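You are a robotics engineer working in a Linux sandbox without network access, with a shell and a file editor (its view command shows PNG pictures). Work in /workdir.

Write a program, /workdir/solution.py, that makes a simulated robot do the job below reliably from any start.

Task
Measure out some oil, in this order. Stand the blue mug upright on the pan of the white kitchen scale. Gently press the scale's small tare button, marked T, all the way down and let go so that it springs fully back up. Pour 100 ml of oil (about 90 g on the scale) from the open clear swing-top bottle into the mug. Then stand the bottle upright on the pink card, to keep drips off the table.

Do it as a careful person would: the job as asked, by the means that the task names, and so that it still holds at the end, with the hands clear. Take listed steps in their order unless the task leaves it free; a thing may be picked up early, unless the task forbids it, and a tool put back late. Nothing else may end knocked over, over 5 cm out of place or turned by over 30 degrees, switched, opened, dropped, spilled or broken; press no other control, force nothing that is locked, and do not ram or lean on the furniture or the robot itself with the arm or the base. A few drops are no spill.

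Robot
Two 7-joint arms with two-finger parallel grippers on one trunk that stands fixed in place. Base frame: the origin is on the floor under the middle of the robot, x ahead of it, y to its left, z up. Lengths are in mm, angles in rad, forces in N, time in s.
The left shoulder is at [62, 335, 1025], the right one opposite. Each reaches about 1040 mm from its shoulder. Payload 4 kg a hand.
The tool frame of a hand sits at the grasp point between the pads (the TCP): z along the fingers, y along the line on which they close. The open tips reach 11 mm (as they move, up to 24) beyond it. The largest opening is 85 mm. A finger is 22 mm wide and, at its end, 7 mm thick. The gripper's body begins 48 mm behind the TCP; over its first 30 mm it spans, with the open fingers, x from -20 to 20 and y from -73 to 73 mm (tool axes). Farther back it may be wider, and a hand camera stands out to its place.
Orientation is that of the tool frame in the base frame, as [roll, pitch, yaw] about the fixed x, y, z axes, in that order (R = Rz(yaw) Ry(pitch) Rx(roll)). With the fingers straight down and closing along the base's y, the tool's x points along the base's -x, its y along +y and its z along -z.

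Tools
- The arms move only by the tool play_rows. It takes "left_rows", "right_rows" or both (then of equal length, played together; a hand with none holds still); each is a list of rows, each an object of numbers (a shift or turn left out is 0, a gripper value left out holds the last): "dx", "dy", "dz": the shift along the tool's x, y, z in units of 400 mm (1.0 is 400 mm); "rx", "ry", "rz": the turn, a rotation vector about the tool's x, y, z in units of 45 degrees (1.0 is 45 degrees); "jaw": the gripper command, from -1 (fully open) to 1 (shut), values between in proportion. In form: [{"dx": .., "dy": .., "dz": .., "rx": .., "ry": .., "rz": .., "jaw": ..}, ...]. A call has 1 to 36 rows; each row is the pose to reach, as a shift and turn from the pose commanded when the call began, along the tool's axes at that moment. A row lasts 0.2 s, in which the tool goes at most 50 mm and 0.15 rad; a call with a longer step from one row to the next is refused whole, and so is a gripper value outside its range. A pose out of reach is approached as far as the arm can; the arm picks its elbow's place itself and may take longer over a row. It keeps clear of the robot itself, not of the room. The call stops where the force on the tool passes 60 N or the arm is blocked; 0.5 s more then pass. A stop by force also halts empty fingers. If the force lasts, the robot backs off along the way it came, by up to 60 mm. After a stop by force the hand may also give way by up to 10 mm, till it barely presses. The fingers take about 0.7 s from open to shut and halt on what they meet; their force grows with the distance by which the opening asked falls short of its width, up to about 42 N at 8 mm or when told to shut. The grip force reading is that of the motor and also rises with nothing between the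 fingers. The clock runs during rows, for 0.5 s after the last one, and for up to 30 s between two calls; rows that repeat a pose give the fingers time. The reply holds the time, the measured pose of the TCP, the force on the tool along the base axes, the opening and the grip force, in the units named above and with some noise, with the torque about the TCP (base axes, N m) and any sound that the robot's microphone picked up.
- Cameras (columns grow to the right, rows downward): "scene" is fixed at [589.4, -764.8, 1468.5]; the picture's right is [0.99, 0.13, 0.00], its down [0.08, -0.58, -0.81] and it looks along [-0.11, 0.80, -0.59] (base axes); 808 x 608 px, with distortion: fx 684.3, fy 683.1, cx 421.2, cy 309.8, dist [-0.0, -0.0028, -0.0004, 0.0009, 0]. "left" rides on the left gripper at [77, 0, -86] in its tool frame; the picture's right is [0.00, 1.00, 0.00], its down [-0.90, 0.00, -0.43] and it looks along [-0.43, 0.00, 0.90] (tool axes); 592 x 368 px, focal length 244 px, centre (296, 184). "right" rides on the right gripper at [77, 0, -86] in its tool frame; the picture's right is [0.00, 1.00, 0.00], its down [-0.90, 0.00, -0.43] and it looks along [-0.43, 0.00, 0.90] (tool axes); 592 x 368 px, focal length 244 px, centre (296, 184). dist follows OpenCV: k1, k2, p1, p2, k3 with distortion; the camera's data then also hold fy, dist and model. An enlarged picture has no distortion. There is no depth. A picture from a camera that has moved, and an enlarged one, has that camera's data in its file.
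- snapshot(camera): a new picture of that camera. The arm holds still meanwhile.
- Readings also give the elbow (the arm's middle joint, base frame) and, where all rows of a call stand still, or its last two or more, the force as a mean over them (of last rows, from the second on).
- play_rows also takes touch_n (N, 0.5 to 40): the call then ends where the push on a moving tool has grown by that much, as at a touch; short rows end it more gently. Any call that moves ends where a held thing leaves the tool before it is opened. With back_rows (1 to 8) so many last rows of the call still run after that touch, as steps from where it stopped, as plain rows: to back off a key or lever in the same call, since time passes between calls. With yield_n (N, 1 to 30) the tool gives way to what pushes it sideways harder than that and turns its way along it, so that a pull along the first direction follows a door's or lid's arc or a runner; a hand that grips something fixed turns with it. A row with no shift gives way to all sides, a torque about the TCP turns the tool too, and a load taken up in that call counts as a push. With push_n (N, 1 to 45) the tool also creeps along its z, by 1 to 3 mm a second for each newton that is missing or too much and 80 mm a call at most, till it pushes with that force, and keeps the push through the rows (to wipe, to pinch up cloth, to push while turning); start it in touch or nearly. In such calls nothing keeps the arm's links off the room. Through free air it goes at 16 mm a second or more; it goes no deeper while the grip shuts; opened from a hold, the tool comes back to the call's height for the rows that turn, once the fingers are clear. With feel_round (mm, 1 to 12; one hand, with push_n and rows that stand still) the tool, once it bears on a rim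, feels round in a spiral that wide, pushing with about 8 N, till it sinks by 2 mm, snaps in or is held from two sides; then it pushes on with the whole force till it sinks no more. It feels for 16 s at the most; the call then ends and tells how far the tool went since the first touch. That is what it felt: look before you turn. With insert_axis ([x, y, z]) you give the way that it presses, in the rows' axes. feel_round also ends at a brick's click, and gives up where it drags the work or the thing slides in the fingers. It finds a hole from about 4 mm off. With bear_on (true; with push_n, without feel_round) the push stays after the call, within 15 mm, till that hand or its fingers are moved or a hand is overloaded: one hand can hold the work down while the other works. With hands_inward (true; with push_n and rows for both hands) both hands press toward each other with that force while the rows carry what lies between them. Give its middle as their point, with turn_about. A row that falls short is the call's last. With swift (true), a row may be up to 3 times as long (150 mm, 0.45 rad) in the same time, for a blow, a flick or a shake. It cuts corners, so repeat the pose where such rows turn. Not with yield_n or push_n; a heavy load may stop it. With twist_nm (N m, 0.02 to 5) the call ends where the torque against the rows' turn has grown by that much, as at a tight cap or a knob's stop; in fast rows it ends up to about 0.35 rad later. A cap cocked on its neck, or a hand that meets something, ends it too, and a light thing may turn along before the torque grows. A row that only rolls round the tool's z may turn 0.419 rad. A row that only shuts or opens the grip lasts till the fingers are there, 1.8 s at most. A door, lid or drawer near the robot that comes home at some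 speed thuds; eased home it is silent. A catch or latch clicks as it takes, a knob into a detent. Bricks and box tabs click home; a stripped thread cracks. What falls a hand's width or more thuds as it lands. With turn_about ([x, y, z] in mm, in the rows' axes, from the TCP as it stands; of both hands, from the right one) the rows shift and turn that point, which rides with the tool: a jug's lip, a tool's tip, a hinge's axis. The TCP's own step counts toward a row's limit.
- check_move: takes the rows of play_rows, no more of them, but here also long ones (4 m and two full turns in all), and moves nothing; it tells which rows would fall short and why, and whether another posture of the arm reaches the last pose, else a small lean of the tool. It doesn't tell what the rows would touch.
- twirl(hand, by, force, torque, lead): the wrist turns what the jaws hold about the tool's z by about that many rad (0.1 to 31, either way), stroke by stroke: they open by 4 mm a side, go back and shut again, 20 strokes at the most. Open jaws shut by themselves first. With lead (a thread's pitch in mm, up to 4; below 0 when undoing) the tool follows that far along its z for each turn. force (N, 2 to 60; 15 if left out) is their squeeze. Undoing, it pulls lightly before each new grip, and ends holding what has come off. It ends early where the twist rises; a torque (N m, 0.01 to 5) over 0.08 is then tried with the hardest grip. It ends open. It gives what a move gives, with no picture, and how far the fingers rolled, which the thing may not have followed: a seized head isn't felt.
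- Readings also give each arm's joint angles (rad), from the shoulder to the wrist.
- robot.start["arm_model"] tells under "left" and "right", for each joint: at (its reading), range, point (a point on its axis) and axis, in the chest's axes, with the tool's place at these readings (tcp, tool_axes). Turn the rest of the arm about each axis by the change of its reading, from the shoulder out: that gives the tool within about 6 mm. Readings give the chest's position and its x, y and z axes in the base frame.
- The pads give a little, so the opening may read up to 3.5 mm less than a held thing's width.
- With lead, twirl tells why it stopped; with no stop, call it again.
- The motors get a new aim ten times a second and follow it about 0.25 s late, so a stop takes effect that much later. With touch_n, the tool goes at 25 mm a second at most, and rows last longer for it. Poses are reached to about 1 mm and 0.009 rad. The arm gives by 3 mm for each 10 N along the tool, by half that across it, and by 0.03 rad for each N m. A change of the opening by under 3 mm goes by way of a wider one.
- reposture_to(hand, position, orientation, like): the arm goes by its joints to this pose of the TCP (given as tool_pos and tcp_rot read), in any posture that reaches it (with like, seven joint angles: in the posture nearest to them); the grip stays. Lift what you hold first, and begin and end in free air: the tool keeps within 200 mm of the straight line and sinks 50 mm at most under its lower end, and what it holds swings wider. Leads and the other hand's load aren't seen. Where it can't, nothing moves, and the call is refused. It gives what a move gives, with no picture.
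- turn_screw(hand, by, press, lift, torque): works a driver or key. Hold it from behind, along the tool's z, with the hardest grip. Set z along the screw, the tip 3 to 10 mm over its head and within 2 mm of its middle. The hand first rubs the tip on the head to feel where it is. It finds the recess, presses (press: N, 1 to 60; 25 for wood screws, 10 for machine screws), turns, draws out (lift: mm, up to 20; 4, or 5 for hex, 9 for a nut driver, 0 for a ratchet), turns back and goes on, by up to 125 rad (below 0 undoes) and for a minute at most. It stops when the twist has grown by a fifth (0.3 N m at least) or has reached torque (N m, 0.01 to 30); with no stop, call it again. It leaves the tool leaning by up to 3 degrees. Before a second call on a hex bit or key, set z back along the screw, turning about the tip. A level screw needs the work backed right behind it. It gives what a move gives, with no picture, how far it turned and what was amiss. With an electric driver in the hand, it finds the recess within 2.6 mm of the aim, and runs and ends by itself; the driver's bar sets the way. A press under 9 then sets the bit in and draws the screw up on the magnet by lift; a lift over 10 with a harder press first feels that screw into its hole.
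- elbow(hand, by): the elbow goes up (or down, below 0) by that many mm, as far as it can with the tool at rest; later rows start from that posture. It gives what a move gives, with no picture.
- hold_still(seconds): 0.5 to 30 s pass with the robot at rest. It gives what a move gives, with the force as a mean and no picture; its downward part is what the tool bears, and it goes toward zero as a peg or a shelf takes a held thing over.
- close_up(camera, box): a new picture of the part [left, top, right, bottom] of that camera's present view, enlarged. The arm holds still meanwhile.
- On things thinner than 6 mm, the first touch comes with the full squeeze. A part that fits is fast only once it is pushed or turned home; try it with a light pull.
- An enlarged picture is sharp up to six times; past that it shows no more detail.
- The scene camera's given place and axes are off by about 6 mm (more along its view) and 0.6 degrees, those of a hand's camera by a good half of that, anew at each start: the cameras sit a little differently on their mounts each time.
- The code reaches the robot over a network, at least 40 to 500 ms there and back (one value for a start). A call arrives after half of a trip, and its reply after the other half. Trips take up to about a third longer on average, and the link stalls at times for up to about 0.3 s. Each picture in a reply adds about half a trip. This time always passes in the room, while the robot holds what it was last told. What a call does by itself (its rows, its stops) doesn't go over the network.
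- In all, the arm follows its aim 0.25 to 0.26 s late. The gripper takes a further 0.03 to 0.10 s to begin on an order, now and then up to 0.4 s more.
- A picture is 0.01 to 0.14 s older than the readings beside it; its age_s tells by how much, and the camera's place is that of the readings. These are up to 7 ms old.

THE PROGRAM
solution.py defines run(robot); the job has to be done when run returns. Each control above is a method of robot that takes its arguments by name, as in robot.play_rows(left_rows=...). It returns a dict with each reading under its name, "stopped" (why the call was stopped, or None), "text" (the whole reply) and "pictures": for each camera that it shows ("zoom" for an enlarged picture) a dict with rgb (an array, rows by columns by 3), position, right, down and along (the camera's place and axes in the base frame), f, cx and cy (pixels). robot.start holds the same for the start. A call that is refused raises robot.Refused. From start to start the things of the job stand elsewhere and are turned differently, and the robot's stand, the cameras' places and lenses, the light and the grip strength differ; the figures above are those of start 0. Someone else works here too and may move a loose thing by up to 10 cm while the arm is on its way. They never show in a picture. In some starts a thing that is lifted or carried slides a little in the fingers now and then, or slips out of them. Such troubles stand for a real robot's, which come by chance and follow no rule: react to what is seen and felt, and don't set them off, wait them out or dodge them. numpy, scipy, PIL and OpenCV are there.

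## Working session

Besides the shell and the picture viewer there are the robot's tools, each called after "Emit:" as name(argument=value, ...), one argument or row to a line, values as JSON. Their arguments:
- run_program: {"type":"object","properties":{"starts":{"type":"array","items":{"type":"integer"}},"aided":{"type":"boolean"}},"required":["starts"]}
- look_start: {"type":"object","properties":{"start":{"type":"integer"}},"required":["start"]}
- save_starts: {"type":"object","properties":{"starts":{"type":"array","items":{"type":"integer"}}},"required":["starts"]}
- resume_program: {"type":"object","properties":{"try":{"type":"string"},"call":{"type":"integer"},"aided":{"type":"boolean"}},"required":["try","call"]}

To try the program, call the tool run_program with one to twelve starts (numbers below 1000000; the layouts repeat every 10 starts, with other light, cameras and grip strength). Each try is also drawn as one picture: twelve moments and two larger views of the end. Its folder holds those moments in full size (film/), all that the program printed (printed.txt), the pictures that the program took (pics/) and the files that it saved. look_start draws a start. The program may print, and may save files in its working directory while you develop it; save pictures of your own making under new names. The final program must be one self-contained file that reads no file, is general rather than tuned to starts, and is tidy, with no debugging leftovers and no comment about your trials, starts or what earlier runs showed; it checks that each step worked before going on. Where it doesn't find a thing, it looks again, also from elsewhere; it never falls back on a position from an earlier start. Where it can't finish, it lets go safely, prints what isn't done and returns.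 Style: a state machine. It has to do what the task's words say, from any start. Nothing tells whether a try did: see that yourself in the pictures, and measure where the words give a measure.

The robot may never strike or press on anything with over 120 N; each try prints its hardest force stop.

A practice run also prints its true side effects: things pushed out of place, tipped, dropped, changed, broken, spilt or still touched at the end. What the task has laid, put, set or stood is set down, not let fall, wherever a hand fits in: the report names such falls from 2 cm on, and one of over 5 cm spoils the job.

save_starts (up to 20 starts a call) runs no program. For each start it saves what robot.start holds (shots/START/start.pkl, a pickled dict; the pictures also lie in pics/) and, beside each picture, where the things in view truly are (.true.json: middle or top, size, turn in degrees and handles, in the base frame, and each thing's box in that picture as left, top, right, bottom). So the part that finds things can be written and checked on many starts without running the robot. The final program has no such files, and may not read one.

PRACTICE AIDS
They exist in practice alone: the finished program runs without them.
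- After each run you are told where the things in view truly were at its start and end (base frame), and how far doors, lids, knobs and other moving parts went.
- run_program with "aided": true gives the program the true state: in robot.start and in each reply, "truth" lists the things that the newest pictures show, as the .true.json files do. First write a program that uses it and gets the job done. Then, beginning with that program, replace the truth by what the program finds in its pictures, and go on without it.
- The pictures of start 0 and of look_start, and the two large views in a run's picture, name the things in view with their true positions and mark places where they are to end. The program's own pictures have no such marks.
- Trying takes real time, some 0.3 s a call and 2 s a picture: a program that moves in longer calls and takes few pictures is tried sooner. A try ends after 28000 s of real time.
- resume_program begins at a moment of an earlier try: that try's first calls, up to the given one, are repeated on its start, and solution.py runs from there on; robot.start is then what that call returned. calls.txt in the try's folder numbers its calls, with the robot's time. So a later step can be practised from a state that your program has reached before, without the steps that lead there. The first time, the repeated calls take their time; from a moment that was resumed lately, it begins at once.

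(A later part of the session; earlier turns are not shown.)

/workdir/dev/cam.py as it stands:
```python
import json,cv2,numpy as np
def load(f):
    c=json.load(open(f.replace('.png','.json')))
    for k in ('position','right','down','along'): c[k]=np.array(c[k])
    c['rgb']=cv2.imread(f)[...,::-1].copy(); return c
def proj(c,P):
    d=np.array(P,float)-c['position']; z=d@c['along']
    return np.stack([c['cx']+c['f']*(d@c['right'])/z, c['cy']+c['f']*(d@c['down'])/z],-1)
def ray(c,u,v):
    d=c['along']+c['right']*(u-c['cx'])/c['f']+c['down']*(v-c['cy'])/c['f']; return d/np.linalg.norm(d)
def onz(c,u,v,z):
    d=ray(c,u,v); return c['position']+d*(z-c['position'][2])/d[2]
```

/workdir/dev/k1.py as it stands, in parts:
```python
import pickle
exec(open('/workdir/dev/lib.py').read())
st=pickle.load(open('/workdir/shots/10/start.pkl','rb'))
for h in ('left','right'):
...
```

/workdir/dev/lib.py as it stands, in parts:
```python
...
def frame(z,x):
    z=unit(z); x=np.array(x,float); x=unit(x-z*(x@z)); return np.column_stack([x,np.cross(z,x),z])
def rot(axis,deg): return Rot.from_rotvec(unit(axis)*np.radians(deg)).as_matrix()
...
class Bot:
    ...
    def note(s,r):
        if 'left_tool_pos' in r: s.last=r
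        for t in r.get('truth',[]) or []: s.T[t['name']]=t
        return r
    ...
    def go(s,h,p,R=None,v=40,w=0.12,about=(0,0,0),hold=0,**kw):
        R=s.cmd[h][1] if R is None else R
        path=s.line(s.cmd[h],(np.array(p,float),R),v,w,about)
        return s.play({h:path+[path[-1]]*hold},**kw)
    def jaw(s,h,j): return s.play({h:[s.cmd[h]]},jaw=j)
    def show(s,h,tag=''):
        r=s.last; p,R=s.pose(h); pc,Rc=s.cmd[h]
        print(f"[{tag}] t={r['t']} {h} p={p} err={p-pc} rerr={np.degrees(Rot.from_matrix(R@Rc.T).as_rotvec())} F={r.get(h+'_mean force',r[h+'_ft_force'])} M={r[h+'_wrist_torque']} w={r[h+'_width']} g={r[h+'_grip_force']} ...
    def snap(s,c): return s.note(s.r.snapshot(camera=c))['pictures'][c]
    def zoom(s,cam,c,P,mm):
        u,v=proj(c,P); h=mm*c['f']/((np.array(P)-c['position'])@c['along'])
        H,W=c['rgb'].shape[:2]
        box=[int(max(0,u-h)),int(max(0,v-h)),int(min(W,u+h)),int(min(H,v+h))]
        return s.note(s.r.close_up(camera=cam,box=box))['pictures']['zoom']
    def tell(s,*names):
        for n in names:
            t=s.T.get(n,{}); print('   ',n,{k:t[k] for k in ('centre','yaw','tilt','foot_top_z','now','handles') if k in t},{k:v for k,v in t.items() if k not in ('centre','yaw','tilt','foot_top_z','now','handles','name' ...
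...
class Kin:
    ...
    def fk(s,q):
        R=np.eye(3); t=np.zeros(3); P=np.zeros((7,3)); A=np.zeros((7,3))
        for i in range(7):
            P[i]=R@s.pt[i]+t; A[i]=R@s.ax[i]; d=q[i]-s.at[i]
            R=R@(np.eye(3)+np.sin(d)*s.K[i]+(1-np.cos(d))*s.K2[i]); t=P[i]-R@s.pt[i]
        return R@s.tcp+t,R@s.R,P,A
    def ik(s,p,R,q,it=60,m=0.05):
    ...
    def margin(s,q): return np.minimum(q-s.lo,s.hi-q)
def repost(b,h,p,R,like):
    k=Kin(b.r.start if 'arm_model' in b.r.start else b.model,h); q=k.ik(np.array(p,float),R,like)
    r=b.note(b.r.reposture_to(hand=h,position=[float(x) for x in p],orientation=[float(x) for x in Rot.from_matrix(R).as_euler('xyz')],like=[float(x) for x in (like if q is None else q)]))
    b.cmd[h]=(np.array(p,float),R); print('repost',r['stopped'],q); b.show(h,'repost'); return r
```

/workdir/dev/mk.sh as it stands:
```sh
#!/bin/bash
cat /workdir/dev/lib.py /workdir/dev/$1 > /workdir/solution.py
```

Emit:
run_program(
  starts=[10],
  aided=true,
)

```text
start 10: the program ran to its end; ended at 24 s after 10 calls; force stops 0; side effects: none; picture: runs/006_start10/film.png
truly, at the start (base frame, mm): mug middle [422.0, -268.0, 847.0], turned 123.0 degrees; kitchen scale pan top [618.0, 100.0, 818.0], turned -90.0 degrees; kitchen scale tare button middle [514.0, 45.0, 819.0], slid to -0.0 (shut 0.0, open 2.0); swing-top bottle middle [809.0, -47.0, 930.0], turned 7.0 degrees; order card middle [572.0, -176.0, 800.0], turned -26.0 degrees; kitchen scale middle [600.0, 100.0, 809.0], turned -90.0 degrees; bottle stopper middle [782.0, -21.0, 996.0], turned to 115.0 degrees (shut 0.0, open 115.0); wire lever middle [824.0, -62.0, 1017.0], turned to 0.1 degrees (shut 34.0, open 0.0); bottle cap middle [707.0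, -245.0, 913.0], turned 3.0 degrees; dropper cap middle [705.0, -203.0, 875.0], turned -117.0 degrees; dropper cap middle [733.0, -178.0, 875.0], turned -134.0 degrees
truly, at the end (base frame, mm): mug middle [422.0, -268.0, 847.0], turned 123.0 degrees; kitchen scale pan top [618.0, 100.0, 818.0], turned -90.0 degrees; kitchen scale tare button middle [514.0, 45.0, 819.0], slid to -0.0 (shut 0.0, open 2.0); swing-top bottle middle [809.0, -47.0, 930.0], turned 7.0 degrees; order card middle [572.0, -176.0, 800.0], turned -26.0 degrees; candle snuffer middle [548.0, 530.0, 818.0], turned 2.0 degrees; kitchen scale middle [600.0, 100.0, 809.0], turned -90.0 degrees; bottle stopper middle [782.0, -21.0, 996.0], turned to 115.0 degrees (shut 0.0, open 115.0); dropper cap middle [705.0, -203.0, 875.0], turned -117.0 degrees; dropper cap middle [733.0, -178.0, 875.0], turned -134.0 degrees; bottle cap middle [707.0, -245.0, 913.0], turned 3.0 degrees; wire lever middle [824.0, -62.0, 1017.0], turned to 0.1 degrees (shut 34.0, open 0.0); dropper cap middle [745.0, -220.0, 875.0], turned 73.0 degrees; dropper bottle middle [705.0, -203.0, 853.0], turned -117.0 degrees; stone mortar middle [540.0, 680.0, 838.0], turned -90.0 degrees; dropper bottle middle [733.0, -178.0, 853.0], turned -134.0 degrees
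truly, parts that move: kitchen scale tare button slides from 0 (shut) to 2 (open) mm: -0 at the start, -0 to -0 on the way, -0 at the end; bottle stopper turns from 0 (shut) to 115 (open) degrees: 115 at the start, 115 to 115 on the way, 115 at the end; wire lever turns from 34 (shut) to 0 (open) degrees: 0.1 at the start, 0.1 to 0.1 on the way, 0.1 at the end
[] t=2.2 left p=[ 477.9  330.7 1000.3] err=[-2.1  0.7  0.3] rerr=[-0.07  0.   -0.17] F=[-0.6, -0.9, -0.5] M=[0.0, 0.0, -0.02] w=0.2 g=26.6 q=[-0.206, 0.321, -0.271, 1.639, 0.089, 1.196, 3.061] el=[186.4, 361.4, 1424.7]
repost None [-0.78  1.15 -1.8   1.72  0.4   0.79 -2.34]
[repost] t=16.3 right p=[ 480.2  -60.2 1119.8] err=[ 0.2 -0.2 -0.2] rerr=[-0.21 -0.16 -0.07] F=[-0.4, 0.2, 0.5] M=[0.04, 0.03, 0.01] w=85.4 g=0.0 q=[-0.792, 1.096, -1.744, 1.724, 0.293, 0.768, -2.246] el=[310.6, -604.9, 1224.2]
[] t=16.3 left p=[ 477.8  330.7 1000.7] err=[-2.2  0.7  0.7] rerr=[ 0.11 -0.   -0.06] F=[-0.5, -0.3, 0.2] M=[0.01, -0.03, 0.0] w=0.2 g=26.7 q=[-0.202, 0.319, -0.269, 1.639, 0.091, 1.196, 3.058] el=[186.4, 361.4, 1424.7]
[] t=20.4 left p=[ 478.6  330.  1000.5] err=[-1.4  0.   0.5] rerr=[ 0.11 -0.03  0.1 ] F=[0.06, 0.2, -0.23] M=[0.01, 0.0, 0.0] w=0.2 g=26.5 q=[0.002, 0.305, 0.003, 1.644, 0.0, 1.192, 1.571] el=[185.7, 336.2, 1422.6]
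[] t=22.0 left p=[ 478.6  330.  1000.7] err=[-1.4  0.   0.7] rerr=[ 0.11 -0.03  0.1 ] F=[0.09, 0.19, 0.18] M=[0.0, 0.01, 0.05] w=55.5 g=0.0 q=[0.002, 0.305, 0.003, 1.644, 0.0, 1.192, 1.573] el=[185.7, 336.2, 1422.6]
[] t=23.4 left p=[ 478.6  330.  1000.6] err=[-1.4  0.   0.6] rerr=[ 0.11 -0.03  0.1 ] F=[0.08, -0.1, 0.31] M=[0.01, 0.02, -0.03] w=85.4 g=0.1 q=[0.002, 0.305, 0.003, 1.644, 0.0, 1.192, 1.573] el=[185.7, 336.2, 1422.6]
```

```bash
cd /workdir; python3 - <<'E'
import sys,glob; sys.path.insert(0,'dev')
from cam import *
outs=[]
for f in sorted(glob.glob('runs/006_start10/pics/*zoom.png')):
    c=load(f); B=np.array([478.4,330,0.]); s=np.array([1.,0,0])
    k=3.4; W=800 if not outs else 560; H=850
    uu,vv=np.meshgrid(np.arange(W),np.arange(H))
    P=B+s*((uu-W/2)/k)[...,None]+np.array([0,0,1])*(1000.5+220-vv/k)[...,None]
    m=proj(c,P).astype(np.float32)
    im=cv2.remap(c['rgb'][...,::-1],m[...,0],m[...,1],cv2.INTER_CUBIC); im=(255*(im/255.)**0.6).astype(np.uint8)
    for z in range(-20,220,20):
        y=int((220-z)*k); cv2.putText(im,str(z),(2,y+4),0,0.45,(0,0,255),1)
        for x in range(-120,121,20): cv2.circle(im,(int(W/2+x*k),y),2,(255,0,0) if x else (0,0,255),-1)
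    outs.append(im)
cv2.imwrite('tmp/a.png',np.hstack([outs[0],outs[1],outs[3]]))
E
```

```text
(no output)
```

View /workdir/tmp/a.png

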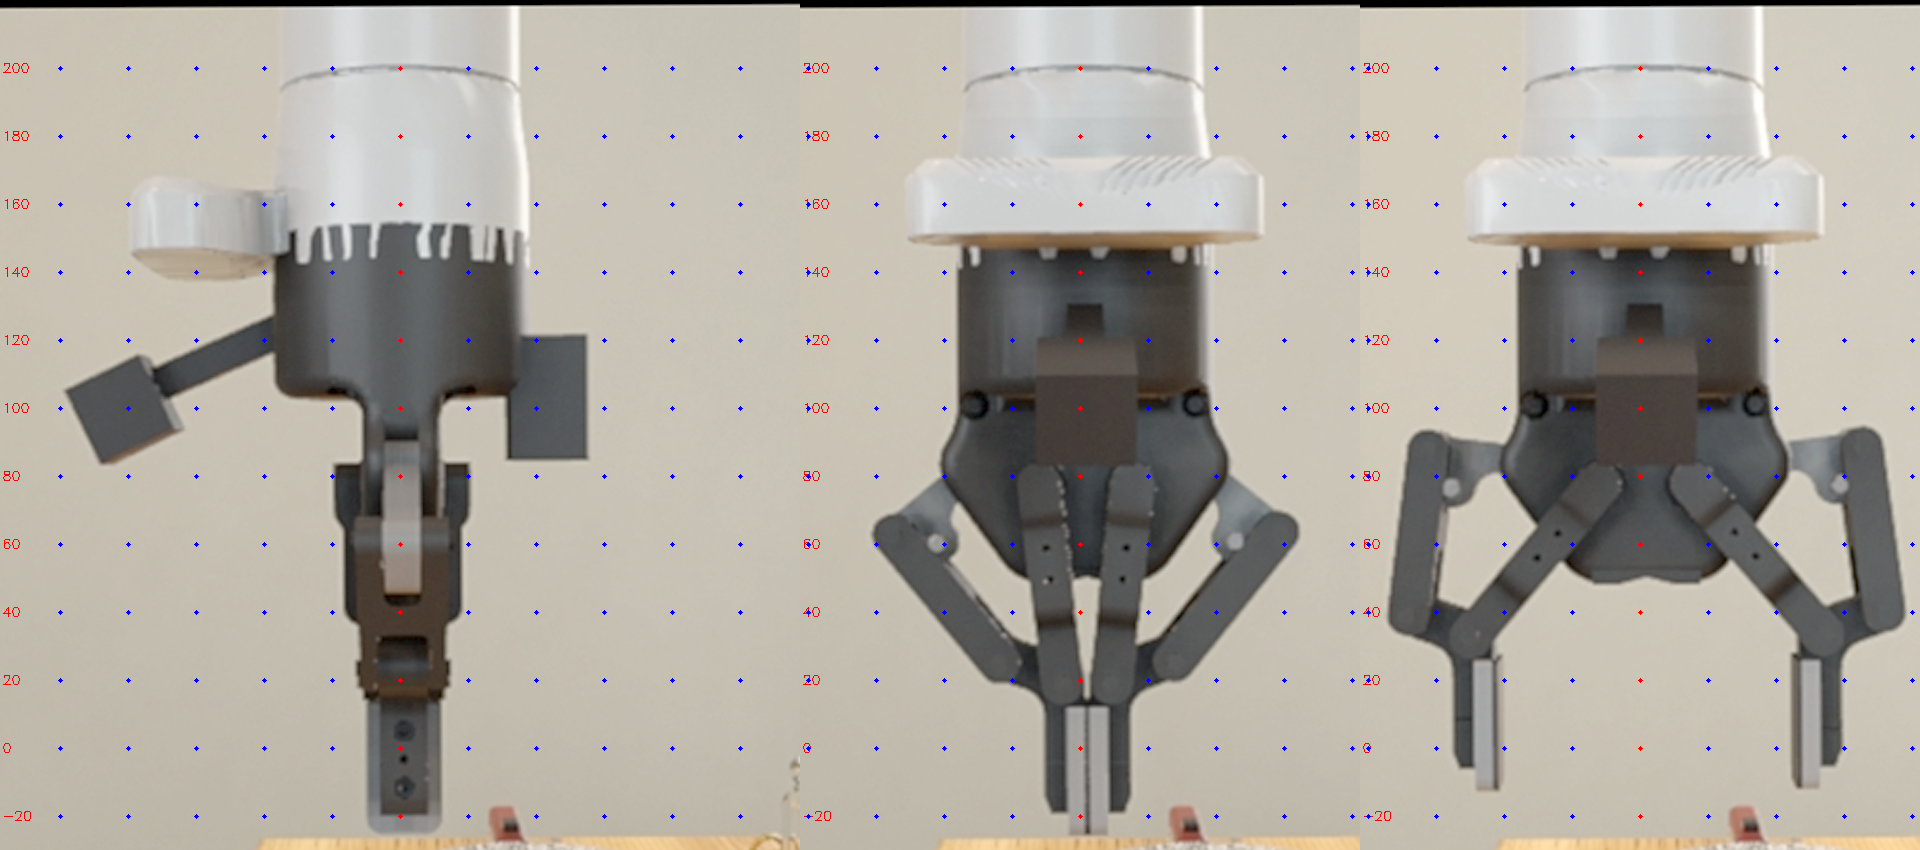

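```bash
cd /workdir/dev; cat > k2.py <<'E'
import pickle,sys,itertools
exec(open('/workdir/dev/lib.py').read())
st=pickle.load(open('/workdir/shots/10/start.pkl','rb'))
K={h:Kin(st,h) for h in ('left','right')}
Z=np.array([0,0,1.]); rad=np.radians
def poses(S,de,th,phi,gam,psi,chi,back=200,zb=45):
    d=np.array([np.cos(rad(de)),np.sin(rad(de)),0]); t=np.cross(Z,d)
    c,s=np.cos(rad(th)),np.sin(rad(th)); u=c*Z+s*d; n=c*d-s*Z
    M=np.array([S[0]+18,S[1],0])
    f=min(1,np.sin(rad(th))/np.sin(rad(75)))
    lip=M-d*(12+back*(1-f))
    lip[2]=max(950,820+260*c+36*s+40*min(1,th/70)**2)
    base=lip-12*n-260*u
    Rr=frame(rot(u,gam)@(n*np.cos(rad(phi))-u*np.sin(rad(phi))),u)
    Rl=frame((-t*np.cos(rad(psi))-u*np.sin(rad(psi)))*np.cos(rad(chi))+n*np.sin(rad(chi)),-n)
    return {'right':(base+240*u,Rr),'left':(base+zb*u+59.5*n,Rl)}
def cost(k,q):
    m=k.margin(q); m[[0,2,4,6]]=np.minimum(m[[0,2,4,6]],0.6); return np.sum(1/(m+0.02))
def track(k,p,R,q,steps=3):
    q=k.ik(p,R,q,m=0.02)
    if q is None: return None
    for _ in range(steps):
        pp,RR,P,A=k.fk(q); J=np.vstack([np.cross(A,pp-P).T/300,A.T]); nv=np.linalg.svd(J)[2][-1]
        c=[(cost(k,np.clip(q+a*nv,k.lo+.005,k.hi-.005))+max(0,1120-k.fk(q+a*nv)[2][3][2])/10,a) for a in (-0.04,0,0.04)]
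        q2=k.ik(p,R,q+min(c)[1]*nv,m=0.02)
        if q2 is not None: q=q2
    return q
def study(h,S,*a,verbose=False,**kw):
    k=K[h]; rng=np.random.default_rng(0); best=(-1,None)
    p,R=poses(S,a[0],88,*a[1:],**kw)[h]; seen=[]
    for i in range(14):
        q=track(k,p,R,rng.uniform(k.lo,k.hi)*0.8,25)
        if q is None or k.fk(q)[2][3][2]<1050 or any(np.abs(q-x).max()<0.3 for x in seen): continue
        seen.append(q); qs=[q]
        for th in range(84,-1,-4):
            q=track(k,*poses(S,a[0],th,*a[1:],**kw)[h],q)
            if q is None: break
            qs.append(q)
        else:
            qs=np.array(qs); m=k.margin(qs).min(); 
            if m>best[0]: best=(m,qs)
    if best[1] is None: return 'none'
    qs=best[1]
    return f"m={best[0]:.2f} j={np.unravel_index(k.margin(qs).argmin(),qs.shape)} step={np.abs(np.diff(qs,axis=0)).max():.2f} q88={qs[0]} q0={qs[-1]} el={k.fk(qs[0])[2][3].round()} {k.fk(qs[-1])[2][3].round()}".replace('np.int64','')
if __name__=='__main__':
  for S in ((500,50),(600,100)):
    for de in (55,70):
        for phi,gam in ((0,0),(20,0),(20,-20)):
            print(S,de,'R',phi,gam,study('right',S,de,phi,gam,35,10))
        for psi,chi in ((20,10),(40,10)):
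            print(S,de,'L',psi,chi,study('left',S,de,0,0,psi,chi))
E
time python3 k2.py
```

```text
(500, 50) 55 R 0 0 none
(500, 50) 55 R 20 0 none
(500, 50) 55 R 20 -20 none
(500, 50) 55 L 20 10 m=0.12 j=((6), (3)) step=0.10 q88=[ 0.29  1.35 -0.92  2.41  0.09 -1.64  0.98] q0=[ 1.53  0.94  0.38  2.31 -0.74 -1.06  1.34] el=[ 455.  221. 1123.] [  81.  -11. 1271.]
(500, 50) 55 L 40 10 m=0.21 j=((7), (3)) step=0.13 q88=[-0.01  1.25 -0.86  2.3   0.53 -0.99  0.83] q0=[ 1.31  0.66  0.22  2.18 -0.96 -0.57  1.95] el=[ 457.  343. 1163.] [ 131.   82. 1358.]
(500, 50) 70 R 0 0 m=0.22 j=((22), (3)) step=0.13 q88=[ 0.37  0.72 -0.57  1.18 -2.78 -1.3  -2.83] q0=[-1.22  1.58 -1.67  2.31 -2.65 -0.15 -2.14] el=[ 319. -235. 1342.] [ 192. -730. 1029.]
(500, 50) 70 R 20 0 m=0.26 j=((0), (5)) step=0.19 q88=[ 0.86  0.94  0.38  0.72 -0.12  1.78  0.62] q0=[-1.26  0.79 -1.4   2.22 -0.9   0.5   2.09] el=[ 287.  -76. 1272.] [ 139. -613. 1326.]
(500, 50) 70 R 20 -20 m=0.04 j=((22), (3)) step=0.31 q88=[-1.84 -1.13 -1.7   0.97  2.47 -1.64 -2.26] q0=[-2.4  -0.35 -1.78  2.49  1.5  -1.52 -0.6 ] el=[ 151.   42. 1199.] [ 163. -218. 1417.]
(500, 50) 70 L 20 10 m=0.30 j=((5), (3)) step=0.12 q88=[ 0.97  0.98 -0.19  2.22 -0.4  -1.48  0.16] q0=[ 1.77  1.06  0.72  2.02 -1.23 -0.59  1.59] el=[ 262.   47. 1262.] [  -6.  -34. 1226.]
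(500, 50) 70 L 40 10 m=0.29 j=((4), (3)) step=0.12 q88=[-1.69 -1.31 -2.08  2.23  0.18 -1.64 -0.95] q0=[-1.38 -0.99 -2.13  1.87 -0.19  0.1   0.77] el=[  94.  -77. 1129.] [ -21.  -17. 1250.]
(600, 100) 55 R 0 0 m=0.06 j=((22), (3)) step=0.19 q88=[ 0.71  0.98  0.31  0.56 -0.27  1.59  0.41] q0=[-0.83  1.15 -1.3   2.47  0.52 -0.76  0.82] el=[ 329. -105. 1257.] [ 311. -618. 1202.]
(600, 100) 55 R 20 0 none
(600, 100) 55 R 20 -20 none
(600, 100) 55 L 20 10 m=0.22 j=((11), (3)) step=0.12 q88=[-1.95 -1.25 -2.19  2.29  0.27 -1.78 -0.78] q0=[-1.71 -1.12 -2.28  2.27 -0.15 -1.02  0.83] el=[ 195.  -48. 1153.] [  97.  -49. 1203.]
(600, 100) 55 L 40 10 m=0.38 j=((15), (3)) step=0.12 q88=[-0.22  1.19 -0.81  2.08  0.94 -0.72  0.44] q0=[ 0.89  0.66  0.06  2.13 -0.63 -0.57  1.94] el=[ 438.  422. 1184.] [ 227.  132. 1357.]
(600, 100) 70 R 0 0 m=0.42 j=((0), (5)) step=0.18 q88=[ 0.7   1.    0.34  0.51 -0.31  1.62  0.69] q0=[-0.96  1.35 -1.43  2.05 -1.09  0.27  2.54] el=[ 336. -106. 1249.] [ 286. -671. 1124.]
(600, 100) 70 R 20 0 none
(600, 100) 70 R 20 -20 none
(600, 100) 70 L 20 10 m=0.39 j=((5), (3)) step=0.13 q88=[-1.63 -1.46 -1.91  2.14  0.   -1.27 -1.23] q0=[-1.68 -1.09 -2.38  2.   -0.69 -0.61  1.23] el=[  69.  -89. 1067.] [  83.  -44. 1216.]
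(600, 100) 70 L 40 10 m=0.45 j=((5), (3)) step=0.11 q88=[-2.23 -1.07 -2.47  2.08  0.52 -1.57 -0.53] q0=[-1.72 -0.92 -2.28  1.85 -0.09 -0.06  0.89] el=[ 275.   26. 1221.] [  94.   -8. 1274.]
real	0m15.491s
user	0m15.406s
sys	0m0.104s
```

```bash
cd /workdir/dev; sed -e "s/Rl=frame((-t\*/Rl=frame((t*/" -e "s/return {'right':(base+240\*u,Rr),'left':/return {'left':(base+240*u,Rr),'right':/" k2.py | sed '/^if __name__/,$d' > k3.py; cat >> k3.py <<'E'
if __name__=='__main__':
  for S in ((480,30),(620,30),(480,170),(620,170)):
    for de in (-75,-90):
        for phi,gam in ((0,0),(0,20),(15,20)):
            print(S,de,'L',phi,gam,study('left',S,de,phi,gam,35,10))
        for psi,chi in ((20,8),(35,8)):
            print(S,de,'R',psi,chi,study('right',S,de,0,0,psi,chi))
E
time python3 k3.py
```

```text
(480, 30) -75 L 0 0 m=0.43 j=((21), (3)) step=0.16 q88=[ 0.55  0.52  0.02  1.44 -0.03  1.16  0.78] q0=[-1.35  1.11 -1.18  2.1  -0.79  0.88  2.32] el=[ 240.  226. 1390.] [ 134.  696. 1218.]
(480, 30) -75 L 0 20 m=0.10 j=((21), (3)) step=0.15 q88=[-0.05  0.96 -1.55  1.69 -1.84 -1.56  2.82] q0=[-1.52  1.48 -1.6   2.43 -0.94  0.07  2.43] el=[ 400.  357. 1272.] [  70.  748. 1071.]
(480, 30) -75 L 15 20 m=0.16 j=((22), (3)) step=0.25 q88=[1.12 0.58 0.52 1.49 0.15 1.13 0.52] q0=[-1.44  0.55 -1.05  2.37 -1.33  0.86  2.59] el=[ 168.  122. 1374.] [  80.  545. 1386.]
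(480, 30) -75 R 20 8 m=0.60 j=((5), (3)) step=0.15 q88=[ 1.19  1.01 -0.1   1.92 -0.67 -1.3   0.24] q0=[ 1.79  1.13  0.72  1.69 -1.82 -0.58  2.16] el=[ 198.   -1. 1247.] [ -16.   45. 1201.]
(480, 30) -75 R 35 8 m=0.48 j=((22), (6)) step=0.39 q88=[ 0.95  1.   -0.18  2.03 -0.21 -1.32  0.2 ] q0=[ 1.53  0.91  0.39  1.62 -1.95 -0.64  2.57] el=[ 270.  -45. 1252.] [  80.    3. 1281.]
(480, 30) -90 L 0 0 m=0.83 j=((16), (3)) step=0.13 q88=[ 0.5   0.54 -0.05  1.41 -0.    1.18  1.03] q0=[-1.09  1.21 -1.17  1.65 -0.52  1.19  2.  ] el=[ 252.  232. 1386.] [ 232.  683. 1177.]
(480, 30) -90 L 0 20 m=0.48 j=((17), (3)) step=0.20 q88=[0.72 0.37 0.08 1.75 0.23 0.73 0.77] q0=[-1.27  1.1  -1.14  2.01 -0.9   0.85  2.36] el=[ 178.  234. 1417.] [ 163.  687. 1222.]
(480, 30) -90 L 15 20 m=0.55 j=((19), (3)) step=0.18 q88=[1.17 0.54 0.6  1.59 0.12 0.97 0.79] q0=[-1.29  0.92 -1.23  1.97 -0.68  0.78  2.02] el=[ 151.  132. 1385.] [ 142.  650. 1285.]
(480, 30) -90 R 20 8 m=0.54 j=((22), (6)) step=0.14 q88=[ 1.54  1.12  0.45  1.64 -1.17 -0.87  0.24] q0=[ 1.57  1.17  0.51  1.31 -2.13 -0.94  2.51] el=[  77.   49. 1207.] [  67.   59. 1185.]
(480, 30) -90 R 35 8 m=0.36 j=((22), (6)) step=0.30 q88=[ 1.04  1.03 -0.16  1.82 -0.56 -1.22  0.3 ] q0=[ 1.29  1.02  0.07  1.26 -2.03 -1.05  2.7 ] el=[ 249.  -23. 1241.] [ 166.   13. 1245.]
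(620, 30) -75 L 0 0 m=0.61 j=((0), (5)) step=0.13 q88=[ 0.45  0.83  0.06  0.86 -0.07  1.43  0.91] q0=[-1.05  1.17 -1.11  1.68 -0.76  0.96  2.15] el=[ 342.  200. 1308.] [ 244.  668. 1196.]
(620, 30) -75 L 0 20 m=0.48 j=((22), (3)) step=0.18 q88=[ 0.87  0.68  0.59  1.3  -0.2   0.95  0.95] q0=[-1.23  1.35 -1.43  2.05 -1.05  0.28  2.51] el=[ 238.  130. 1349.] [ 186.  719. 1123.]
(620, 30) -75 L 15 20 m=0.53 j=((22), (3)) step=0.17 q88=[ 0.89  0.85  0.61  1.01 -0.04  1.28  0.78] q0=[-1.18  0.88 -1.2   2.   -1.09  0.49  2.26] el=[ 264.   87. 1301.] [ 174.  629. 1298.]
(620, 30) -75 R 20 8 m=0.82 j=((5), (3)) step=0.15 q88=[ 0.85  1.07 -0.21  1.7  -0.4  -1.13  0.36] q0=[ 1.48  1.16  0.69  1.5  -1.62 -0.49  2.15] el=[ 309.  -58. 1227.] [ 102.   56. 1187.]
(620, 30) -75 R 35 8 m=0.77 j=((4), (3)) step=0.18 q88=[ 0.55  1.1  -0.41  1.74  0.06 -1.04  0.37] q0=[ 1.59  1.25  1.15  1.41 -0.58  0.33  0.97] el=[ 380. -139. 1219.] [  62.   72. 1150.]
(620, 30) -90 L 0 0 m=0.57 j=((0), (5)) step=0.12 q88=[ 0.43  0.86  0.05  0.8  -0.07  1.47  1.18] q0=[-0.8   1.34 -1.17  1.1  -0.45  1.37  1.81] el=[ 352.  200. 1299.] [ 338.  629. 1128.]
(620, 30) -90 L 0 20 m=0.89 j=((22), (6)) step=0.14 q88=[0.56 0.62 0.11 1.33 0.09 0.87 1.04] q0=[-0.97  1.17 -1.06  1.57 -0.83  0.93  2.16] el=[ 271.  205. 1367.] [ 269.  653. 1194.]
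(620, 30) -90 L 15 20 m=0.93 j=((0), (5)) step=0.14 q88=[ 0.93  0.79  0.68  1.15 -0.12  1.11  1.09] q0=[-0.95  0.99 -1.05  1.53 -0.64  0.9   1.88] el=[ 246.   90. 1317.] [ 257.  619. 1259.]
(620, 30) -90 R 20 8 m=0.43 j=((22), (6)) step=0.15 q88=[ 1.3   1.19  0.5   1.4  -0.99 -0.7   0.21] q0=[ 1.25  1.23  0.35  1.05 -1.95 -0.92  2.63] el=[ 171.   46. 1178.] [ 193.   45. 1162.]
(620, 30) -90 R 35 8 m=0.87 j=((18), (1)) step=0.32 q88=[ 1.12  1.12  0.38  1.56 -0.36 -0.83 -0.13] q0=[ 1.42  1.32  1.08  0.98 -0.14  0.75  0.41] el=[ 230.    9. 1207.] [ 132.   73. 1123.]
(480, 170) -75 L 0 0 m=0.69 j=((14), (3)) step=0.15 q88=[ 0.11  0.41 -0.22  1.64  0.07  1.08  0.96] q0=[-1.52  1.2  -1.19  1.77 -0.48  1.23  2.02] el=[ 226.  317. 1411.] [  72.  720. 1183.]
(480, 170) -75 L 0 20 m=0.36 j=((15), (3)) step=0.24 q88=[ 0.25  0.25 -0.21  1.94  0.39  0.7   0.59] q0=[-1.71  1.09 -1.16  2.09 -0.78  0.91  2.32] el=[ 161.  310. 1433.] [  -1.  696. 1223.]
(480, 170) -75 L 15 20 m=0.43 j=((17), (3)) step=0.18 q88=[0.99 0.4  0.58 1.8  0.23 0.91 0.66] q0=[-1.64  0.71 -0.99  2.06 -0.85  1.06  2.27] el=[ 157.  195. 1411.] [  33.  600. 1347.]
(480, 170) -75 R 20 8 m=0.43 j=((22), (6)) step=0.15 q88=[ 1.37  1.14  0.05  1.41 -0.92 -0.98  0.47] q0=[ 1.55  1.23  0.35  1.07 -1.97 -0.95  2.62] el=[ 143.   42. 1202.] [  73.   67. 1164.]
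(480, 170) -75 R 35 8 m=0.87 j=((17), (1)) step=0.29 q88=[ 1.14  1.09 -0.11  1.57 -0.4  -0.99  0.3 ] q0=[ 1.72  1.31  1.05  1.   -0.08  0.77  0.36] el=[ 219.    7. 1221.] [   8.   74. 1129.]
(480, 170) -90 L 0 0 m=0.51 j=((22), (5)) step=0.13 q88=[ 0.57  0.43  0.45  1.62 -0.24  1.13  1.52] q0=[-1.23  1.36 -1.29  1.33 -0.29  1.53  1.78] el=[ 215.  239. 1405.] [ 190.  719. 1120.]
(480, 170) -90 L 0 20 m=0.54 j=((3), (3)) step=0.17 q88=[ 0.03  0.26 -0.37  1.95  0.32  0.64  0.96] q0=[-1.43  1.19 -1.15  1.69 -0.56  1.17  2.05] el=[ 164.  332. 1432.] [ 106.  716. 1186.]
(480, 170) -90 L 15 20 m=0.61 j=((3), (3)) step=0.17 q88=[0.78 0.32 0.32 1.87 0.37 0.8  0.8 ] q0=[-1.43  1.03 -1.2   1.66 -0.42  1.14  1.86] el=[ 160.  240. 1423.] [ 100.  685. 1248.]
(480, 170) -90 R 20 8 m=0.31 j=((22), (3)) step=0.12 q88=[-2.08 -1.35  2.55  1.03  2.3   1.3  -2.14] q0=[-1.89 -1.53  2.56  0.35  1.83  1.51 -0.19] el=[ 244.   36. 1121.] [ 177.   74. 1045.]
(480, 170) -90 R 35 8 m=0.14 j=((22), (3)) step=0.29 q88=[-1.75 -1.19 -2.78  1.3   2.24  0.7  -2.85] q0=[-1.81 -1.48 -2.51  0.18  0.33  1.39  0.16] el=[ 113.   59. 1178.] [ 145.   81. 1060.]
(620, 170) -75 L 0 0 m=0.72 j=((0), (5)) step=0.12 q88=[ 0.18  0.71 -0.06  1.1   0.01  1.32  1.09] q0=[-1.19  1.28 -1.17  1.38 -0.49  1.26  1.9 ] el=[ 331.  287. 1344.] [ 200.  706. 1152.]
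(620, 170) -75 L 0 20 m=0.71 j=((17), (3)) step=0.16 q88=[ 0.69  0.56  0.62  1.54 -0.26  0.81  1.25] q0=[-1.36  1.13 -1.1   1.78 -0.87  0.87  2.26] el=[ 238.  192. 1380.] [ 132.  702. 1208.]
(620, 170) -75 L 15 20 m=0.78 j=((19), (3)) step=0.16 q88=[ 0.8   0.69  0.68  1.35 -0.05  1.04  1.  ] q0=[-1.35  0.96 -1.14  1.74 -0.66  0.82  1.95] el=[ 253.  141. 1347.] [ 125.  664. 1272.]
(620, 170) -75 R 20 8 m=0.30 j=((22), (6)) step=0.17 q88=[ 1.1   1.21 -0.03  1.19 -0.72 -0.81  0.52] q0=[ 1.24  1.3   0.14  0.83 -1.76 -0.92  2.75] el=[ 244.   18. 1173.] [ 196.   53. 1135.]
(620, 170) -75 R 35 8 m=0.65 j=((22), (3)) step=0.16 q88=[ 0.84  1.19 -0.28  1.3  -0.16 -0.78  0.39] q0=[1.35 1.31 0.72 0.69 0.26 0.8  0.32] el=[ 325.  -43. 1182.] [ 158.   66. 1128.]
(620, 170) -90 L 0 0 m=0.27 j=((22), (5)) step=0.12 q88=[ 0.45  0.77  0.55  1.06 -0.41  1.4   1.61] q0=[-0.83  1.4  -1.12  0.7  -0.43  1.78  1.72] el=[ 328.  208. 1325.] [ 332.  642. 1101.]
(620, 170) -90 L 0 20 m=0.82 j=((22), (5)) step=0.13 q88=[ 0.23  0.51 -0.02  1.52  0.08  0.76  1.27] q0=[-1.11  1.28 -1.13  1.26 -0.55  1.22  1.9 ] el=[ 261.  288. 1392.] [ 231.  694. 1150.]
(620, 170) -90 L 15 20 m=0.83 j=((22), (5)) step=0.14 q88=[ 0.82  0.65  0.73  1.45 -0.14  0.9   1.34] q0=[-1.08  1.13 -1.11  1.23 -0.39  1.21  1.73] el=[ 242.  147. 1357.] [ 229.  668. 1209.]
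(620, 170) -90 R 20 8 none
(620, 170) -90 R 35 8 none
real	0m48.244s
user	0m46.037s
sys	0m0.319s
```

```bash
cd /workdir/dev; cat >> lib.py <<'E'
Z=np.array([0,0,1.]); rad=np.radians
def hd(a): return np.array([np.cos(rad(a)),np.sin(rad(a)),0])
def lean(h,t,cam=-1):
    "fingers down, leaning by t toward heading h; camera behind (-1) or ahead (+1)"
    return frame(-Z*np.cos(rad(t))+hd(h)*np.sin(rad(t)),cam*hd(h))
E
cat > e5.py <<'E'
def run(robot):
    b=Bot(robot); b.snap('right')
    m=b.T['mug']; M=np.array(m['centre'])-19*hd(m['yaw']); S=np.array(b.T['kitchen scale']['centre']); pan=np.array(b.T['kitchen scale pan']['top']); Bt=np.array(b.T['kitchen scale tare button']['handles'][0])
    b.go('left',[380,380,1200])
    h=m['yaw']+45-180
    R=lean(h,20,+1)
    repost(b,'right',[M[0],M[1],1100],R,[0.3,0.4,0,1.5,0,1.0,0])
    G=np.array([M[0],M[1],875])
    b.go('right',G-R[:,2]*70,R,hold=2); b.show('right'); b.snap('right')
    b.go('right',G,R,v=5,touch_n=4,hold=2); b.show('right'); b.snap('right')
    b.jaw('right',1); b.show('right','grip')
    b.go('right',G+[0,0,35],v=10,hold=3); b.show('right','lift')
    R2=lean(55,20,+1)
    b.go('right',[pan[0],pan[1],875+35],R2,v=25,hold=3); b.show('right','over'); b.snap('right'); b.tell('mug')
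    b.go('right',[pan[0],pan[1],875+12],R2,v=2,touch_n=2); b.show('right','down'); b.snap('right'); b.tell('mug')
    b.note(robot.hold_still(seconds=1)); b.show('right')
    b.jaw('right',-1); b.show('right','open')
    p=b.cmd['right'][0]
    b.go('right',p-R2[:,2]*90,v=15); b.snap('right'); b.tell('mug')
    b.go('right',[450,-300,1150],lean(10,20,1)); b.show('right')
    Rl=lean(-30,0,1)
    repost(b,'left',[Bt[0],Bt[1],1050],Rl,[0.5,0.5,0,1.5,0,1.1,0.3])
    b.jaw('left',1)
    c=b.snap('left')
    b.go('left',Bt+[0,0,24.5+8],v=30,hold=3); b.show('left'); c=b.snap('left'); b.tell('kitchen scale tare button')
    b.go('left',Bt+[0,0,24.5-3],v=1,touch_n=1); b.show('left','touch'); b.tell('kitchen scale tare button')
    p=b.cmd['left'][0].copy()
    for k in range(1,9):
        r=b.go('left',p-[0,0,0.7*k],v=1,hold=2); b.show('left',f'push {k}'); b.tell('kitchen scale tare button')
        if r['left_mean force'][2]>9: break
    b.go('left',Bt+[0,0,150],v=20,hold=3); c=b.snap('left'); b.tell('kitchen scale tare button')
E
./mk.sh e5.py
```

```text
(no output)
```

Emit:
run_program(
  starts=[10],
  aided=true,
)

```text
start 10: the program ran to its end; ended at 69 s after 34 calls; force stops 0; side effects: none; picture: runs/007_start10/film.png
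truly, at the start (base frame, mm): mug middle [422.0, -268.0, 847.0], turned 123.0 degrees; kitchen scale pan top [618.0, 100.0, 818.0], turned -90.0 degrees; kitchen scale tare button middle [514.0, 45.0, 819.0], slid to -0.0 (shut 0.0, open 2.0); swing-top bottle middle [809.0, -47.0, 930.0], turned 7.0 degrees; order card middle [572.0, -176.0, 800.0], turned -26.0 degrees; kitchen scale middle [600.0, 100.0, 809.0], turned -90.0 degrees; bottle stopper middle [782.0, -21.0, 996.0], turned to 115.0 degrees (shut 0.0, open 115.0); wire lever middle [824.0, -62.0, 1017.0], turned to 0.1 degrees (shut 34.0, open 0.0); bottle cap middle [707.0, -245.0, 913.0], turned 3.0 degrees; dropper cap middle [705.0, -203.0, 875.0], turned -117.0 degrees; dropper cap middle [733.0, -178.0, 875.0], turned -134.0 degrees
truly, at the end (base frame, mm): mug middle [578.0, 120.0, 865.0], turned -164.0 degrees; kitchen scale pan top [618.0, 100.0, 818.0], turned -90.0 degrees; kitchen scale tare button middle [514.0, 45.0, 819.0], slid to -0.0 (shut 0.0, open 2.0); swing-top bottle middle [809.0, -47.0, 930.0], turned 7.0 degrees; order card middle [572.0, -176.0, 800.0], turned -26.0 degrees; kitchen scale middle [600.0, 100.0, 809.0], turned -90.0 degrees; bottle stopper middle [782.0, -21.0, 996.0], turned to 115.0 degrees (shut 0.0, open 115.0); tool drawer middle [601.0, 70.0, 678.0], slid to 0.0 (shut 0.0, open 310.0); dropper cap middle [733.0, -178.0, 875.0], turned -134.0 degrees; dropper cap middle [705.0, -203.0, 875.0], turned -117.0 degrees; wire lever middle [824.0, -62.0, 1017.0], turned to 0.1 degrees (shut 34.0, open 0.0); dropper bottle middle [733.0, -178.0, 853.0], turned -134.0 degrees; dropper bottle middle [705.0, -203.0, 853.0], turned -117.0 degrees; bottle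 cap middle [707.0, -245.0, 913.0], turned 3.0 degrees; dropper cap middle [745.0, -220.0, 875.0], turned 73.0 degrees; oil bottle middle [782.0, -203.0, 904.0], turned -161.0 degrees
truly, parts that move: kitchen scale tare button slides from 0 (shut) to 2 (open) mm: -0 at the start, -0 to 2 on the way, -0 at the end; bottle stopper turns from 0 (shut) to 115 (open) degrees: 115 at the start, 115 to 115 on the way, 115 at the end; wire lever turns from 34 (shut) to 0 (open) degrees: 0.1 at the start, 0.1 to 0.1 on the way, 0.1 at the end; tool drawer slides from 0 (shut) to 310 (open) mm: 0 at the start, 0 to 0 on the way, 0 at the end
14.0, 45.0, 818.0], 'now': 0.7, 'handles': [[514.0, 45.0, 820.0]]} {}
[push 2] t=58.5 left p=[513.7  44.8 843.1] err=[-0.2  0.   0.4] rerr=[0. 0. 0.] F=[-0.02, 0.03, 1.64] M=[0.04, 0.02, 0.01] w=0.1 g=22.6 q=[0.581, 0.731, 0.042, 1.471, -0.038, 0.937, -0.003] el=[300.1, 178.8, 1339.7]
    kitchen scale tare button {'centre': [514.0, 45.0, 818.0], 'now': 1.2, 'handles': [[514.0, 45.0, 819.0]]} {}
[push 3] t=59.7 left p=[513.7  44.8 842.6] err=[-0.2  0.   0.6] rerr=[0. 0. 0.] F=[-0.05, 0.17, 1.95] M=[0.0, 0.01, 0.0] w=0.1 g=23.5 q=[0.581, 0.731, 0.042, 1.471, -0.038, 0.937, -0.003] el=[300.1, 178.8, 1339.7]
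    kitchen scale tare button {'centre': [514.0, 45.0, 817.0], 'now': 1.7, 'handles': [[514.0, 45.0, 819.0]]} {}
[push 4] t=60.9 left p=[513.8  44.7 842.5] err=[-0.1 -0.1  1.2] rerr=[0. 0. 0.] F=[0.1, 0.15, 2.26] M=[0.04, -0.01, 0.02] w=0.1 g=22.6 q=[0.581, 0.731, 0.042, 1.471, -0.038, 0.935, -0.003] el=[300.1, 178.8, 1339.7]
    kitchen scale tare button {'centre': [514.0, 45.0, 817.0], 'now': 2.0, 'handles': [[514.0, 45.0, 819.0]]} {}
[push 5] t=62.1 left p=[513.9  44.7 842.4] err=[ 0.  -0.1  1.8] rerr=[0.03 0.05 0.  ] F=[-2.03, 1.29, 4.78] M=[0.04, 0.03, -0.01] w=0.1 g=23.5 q=[0.581, 0.733, 0.042, 1.468, -0.038, 0.939, -0.003] el=[298.9, 180.2, 1338.3]
    kitchen scale tare button {'centre': [514.0, 45.0, 817.0], 'now': 2.0, 'handles': [[514.0, 45.0, 818.0]]} {}
[push 6] t=63.4 left p=[513.9  44.6 842.4] err=[ 0.  -0.2  2.5] rerr=[0.03 0.05 0.  ] F=[-2.67, 1.77, 6.27] M=[0.03, 0.07, -0.05] w=0.1 g=23.4 q=[0.581, 0.733, 0.042, 1.468, -0.038, 0.939, -0.003] el=[298.9, 180.2, 1338.3]
    kitchen scale tare button {'centre': [514.0, 45.0, 817.0], 'now': 2.0, 'handles': [[514.0, 45.0, 818.0]]} {}
[push 7] t=64.6 left p=[513.8  44.7 842.3] err=[-0.1 -0.1  3.1] rerr=[0. 0. 0.] F=[-1.64, 0.92, 7.91] M=[0.04, 0.06, -0.01] w=0.1 g=23.0 q=[0.581, 0.731, 0.042, 1.471, -0.038, 0.934, -0.003] el=[301.2, 179.8, 1337.3]
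    kitchen scale tare button {'centre': [514.0, 45.0, 817.0], 'now': 2.0, 'handles': [[514.0, 45.0, 818.0]]} {}
[push 8] t=65.8 left p=[513.8  44.7 842.3] err=[-0.1 -0.1  3.8] rerr=[0. 0. 0.] F=[-1.51, 1.65, 7.75] M=[0.04, 0.02, -0.01] w=0.1 g=23.3 q=[0.581, 0.731, 0.042, 1.471, -0.038, 0.934, -0.003] el=[301.2, 179.8, 1337.3]
    kitchen scale tare button {'centre': [514.0, 45.0, 817.0], 'now': 2.0, 'handles': [[514.0, 45.0, 818.0]]} {}
    kitchen scale tare button {'centre': [514.0, 45.0, 819.0], 'now': -0.0, 'handles': [[514.0, 45.0, 821.0]]} {}
```

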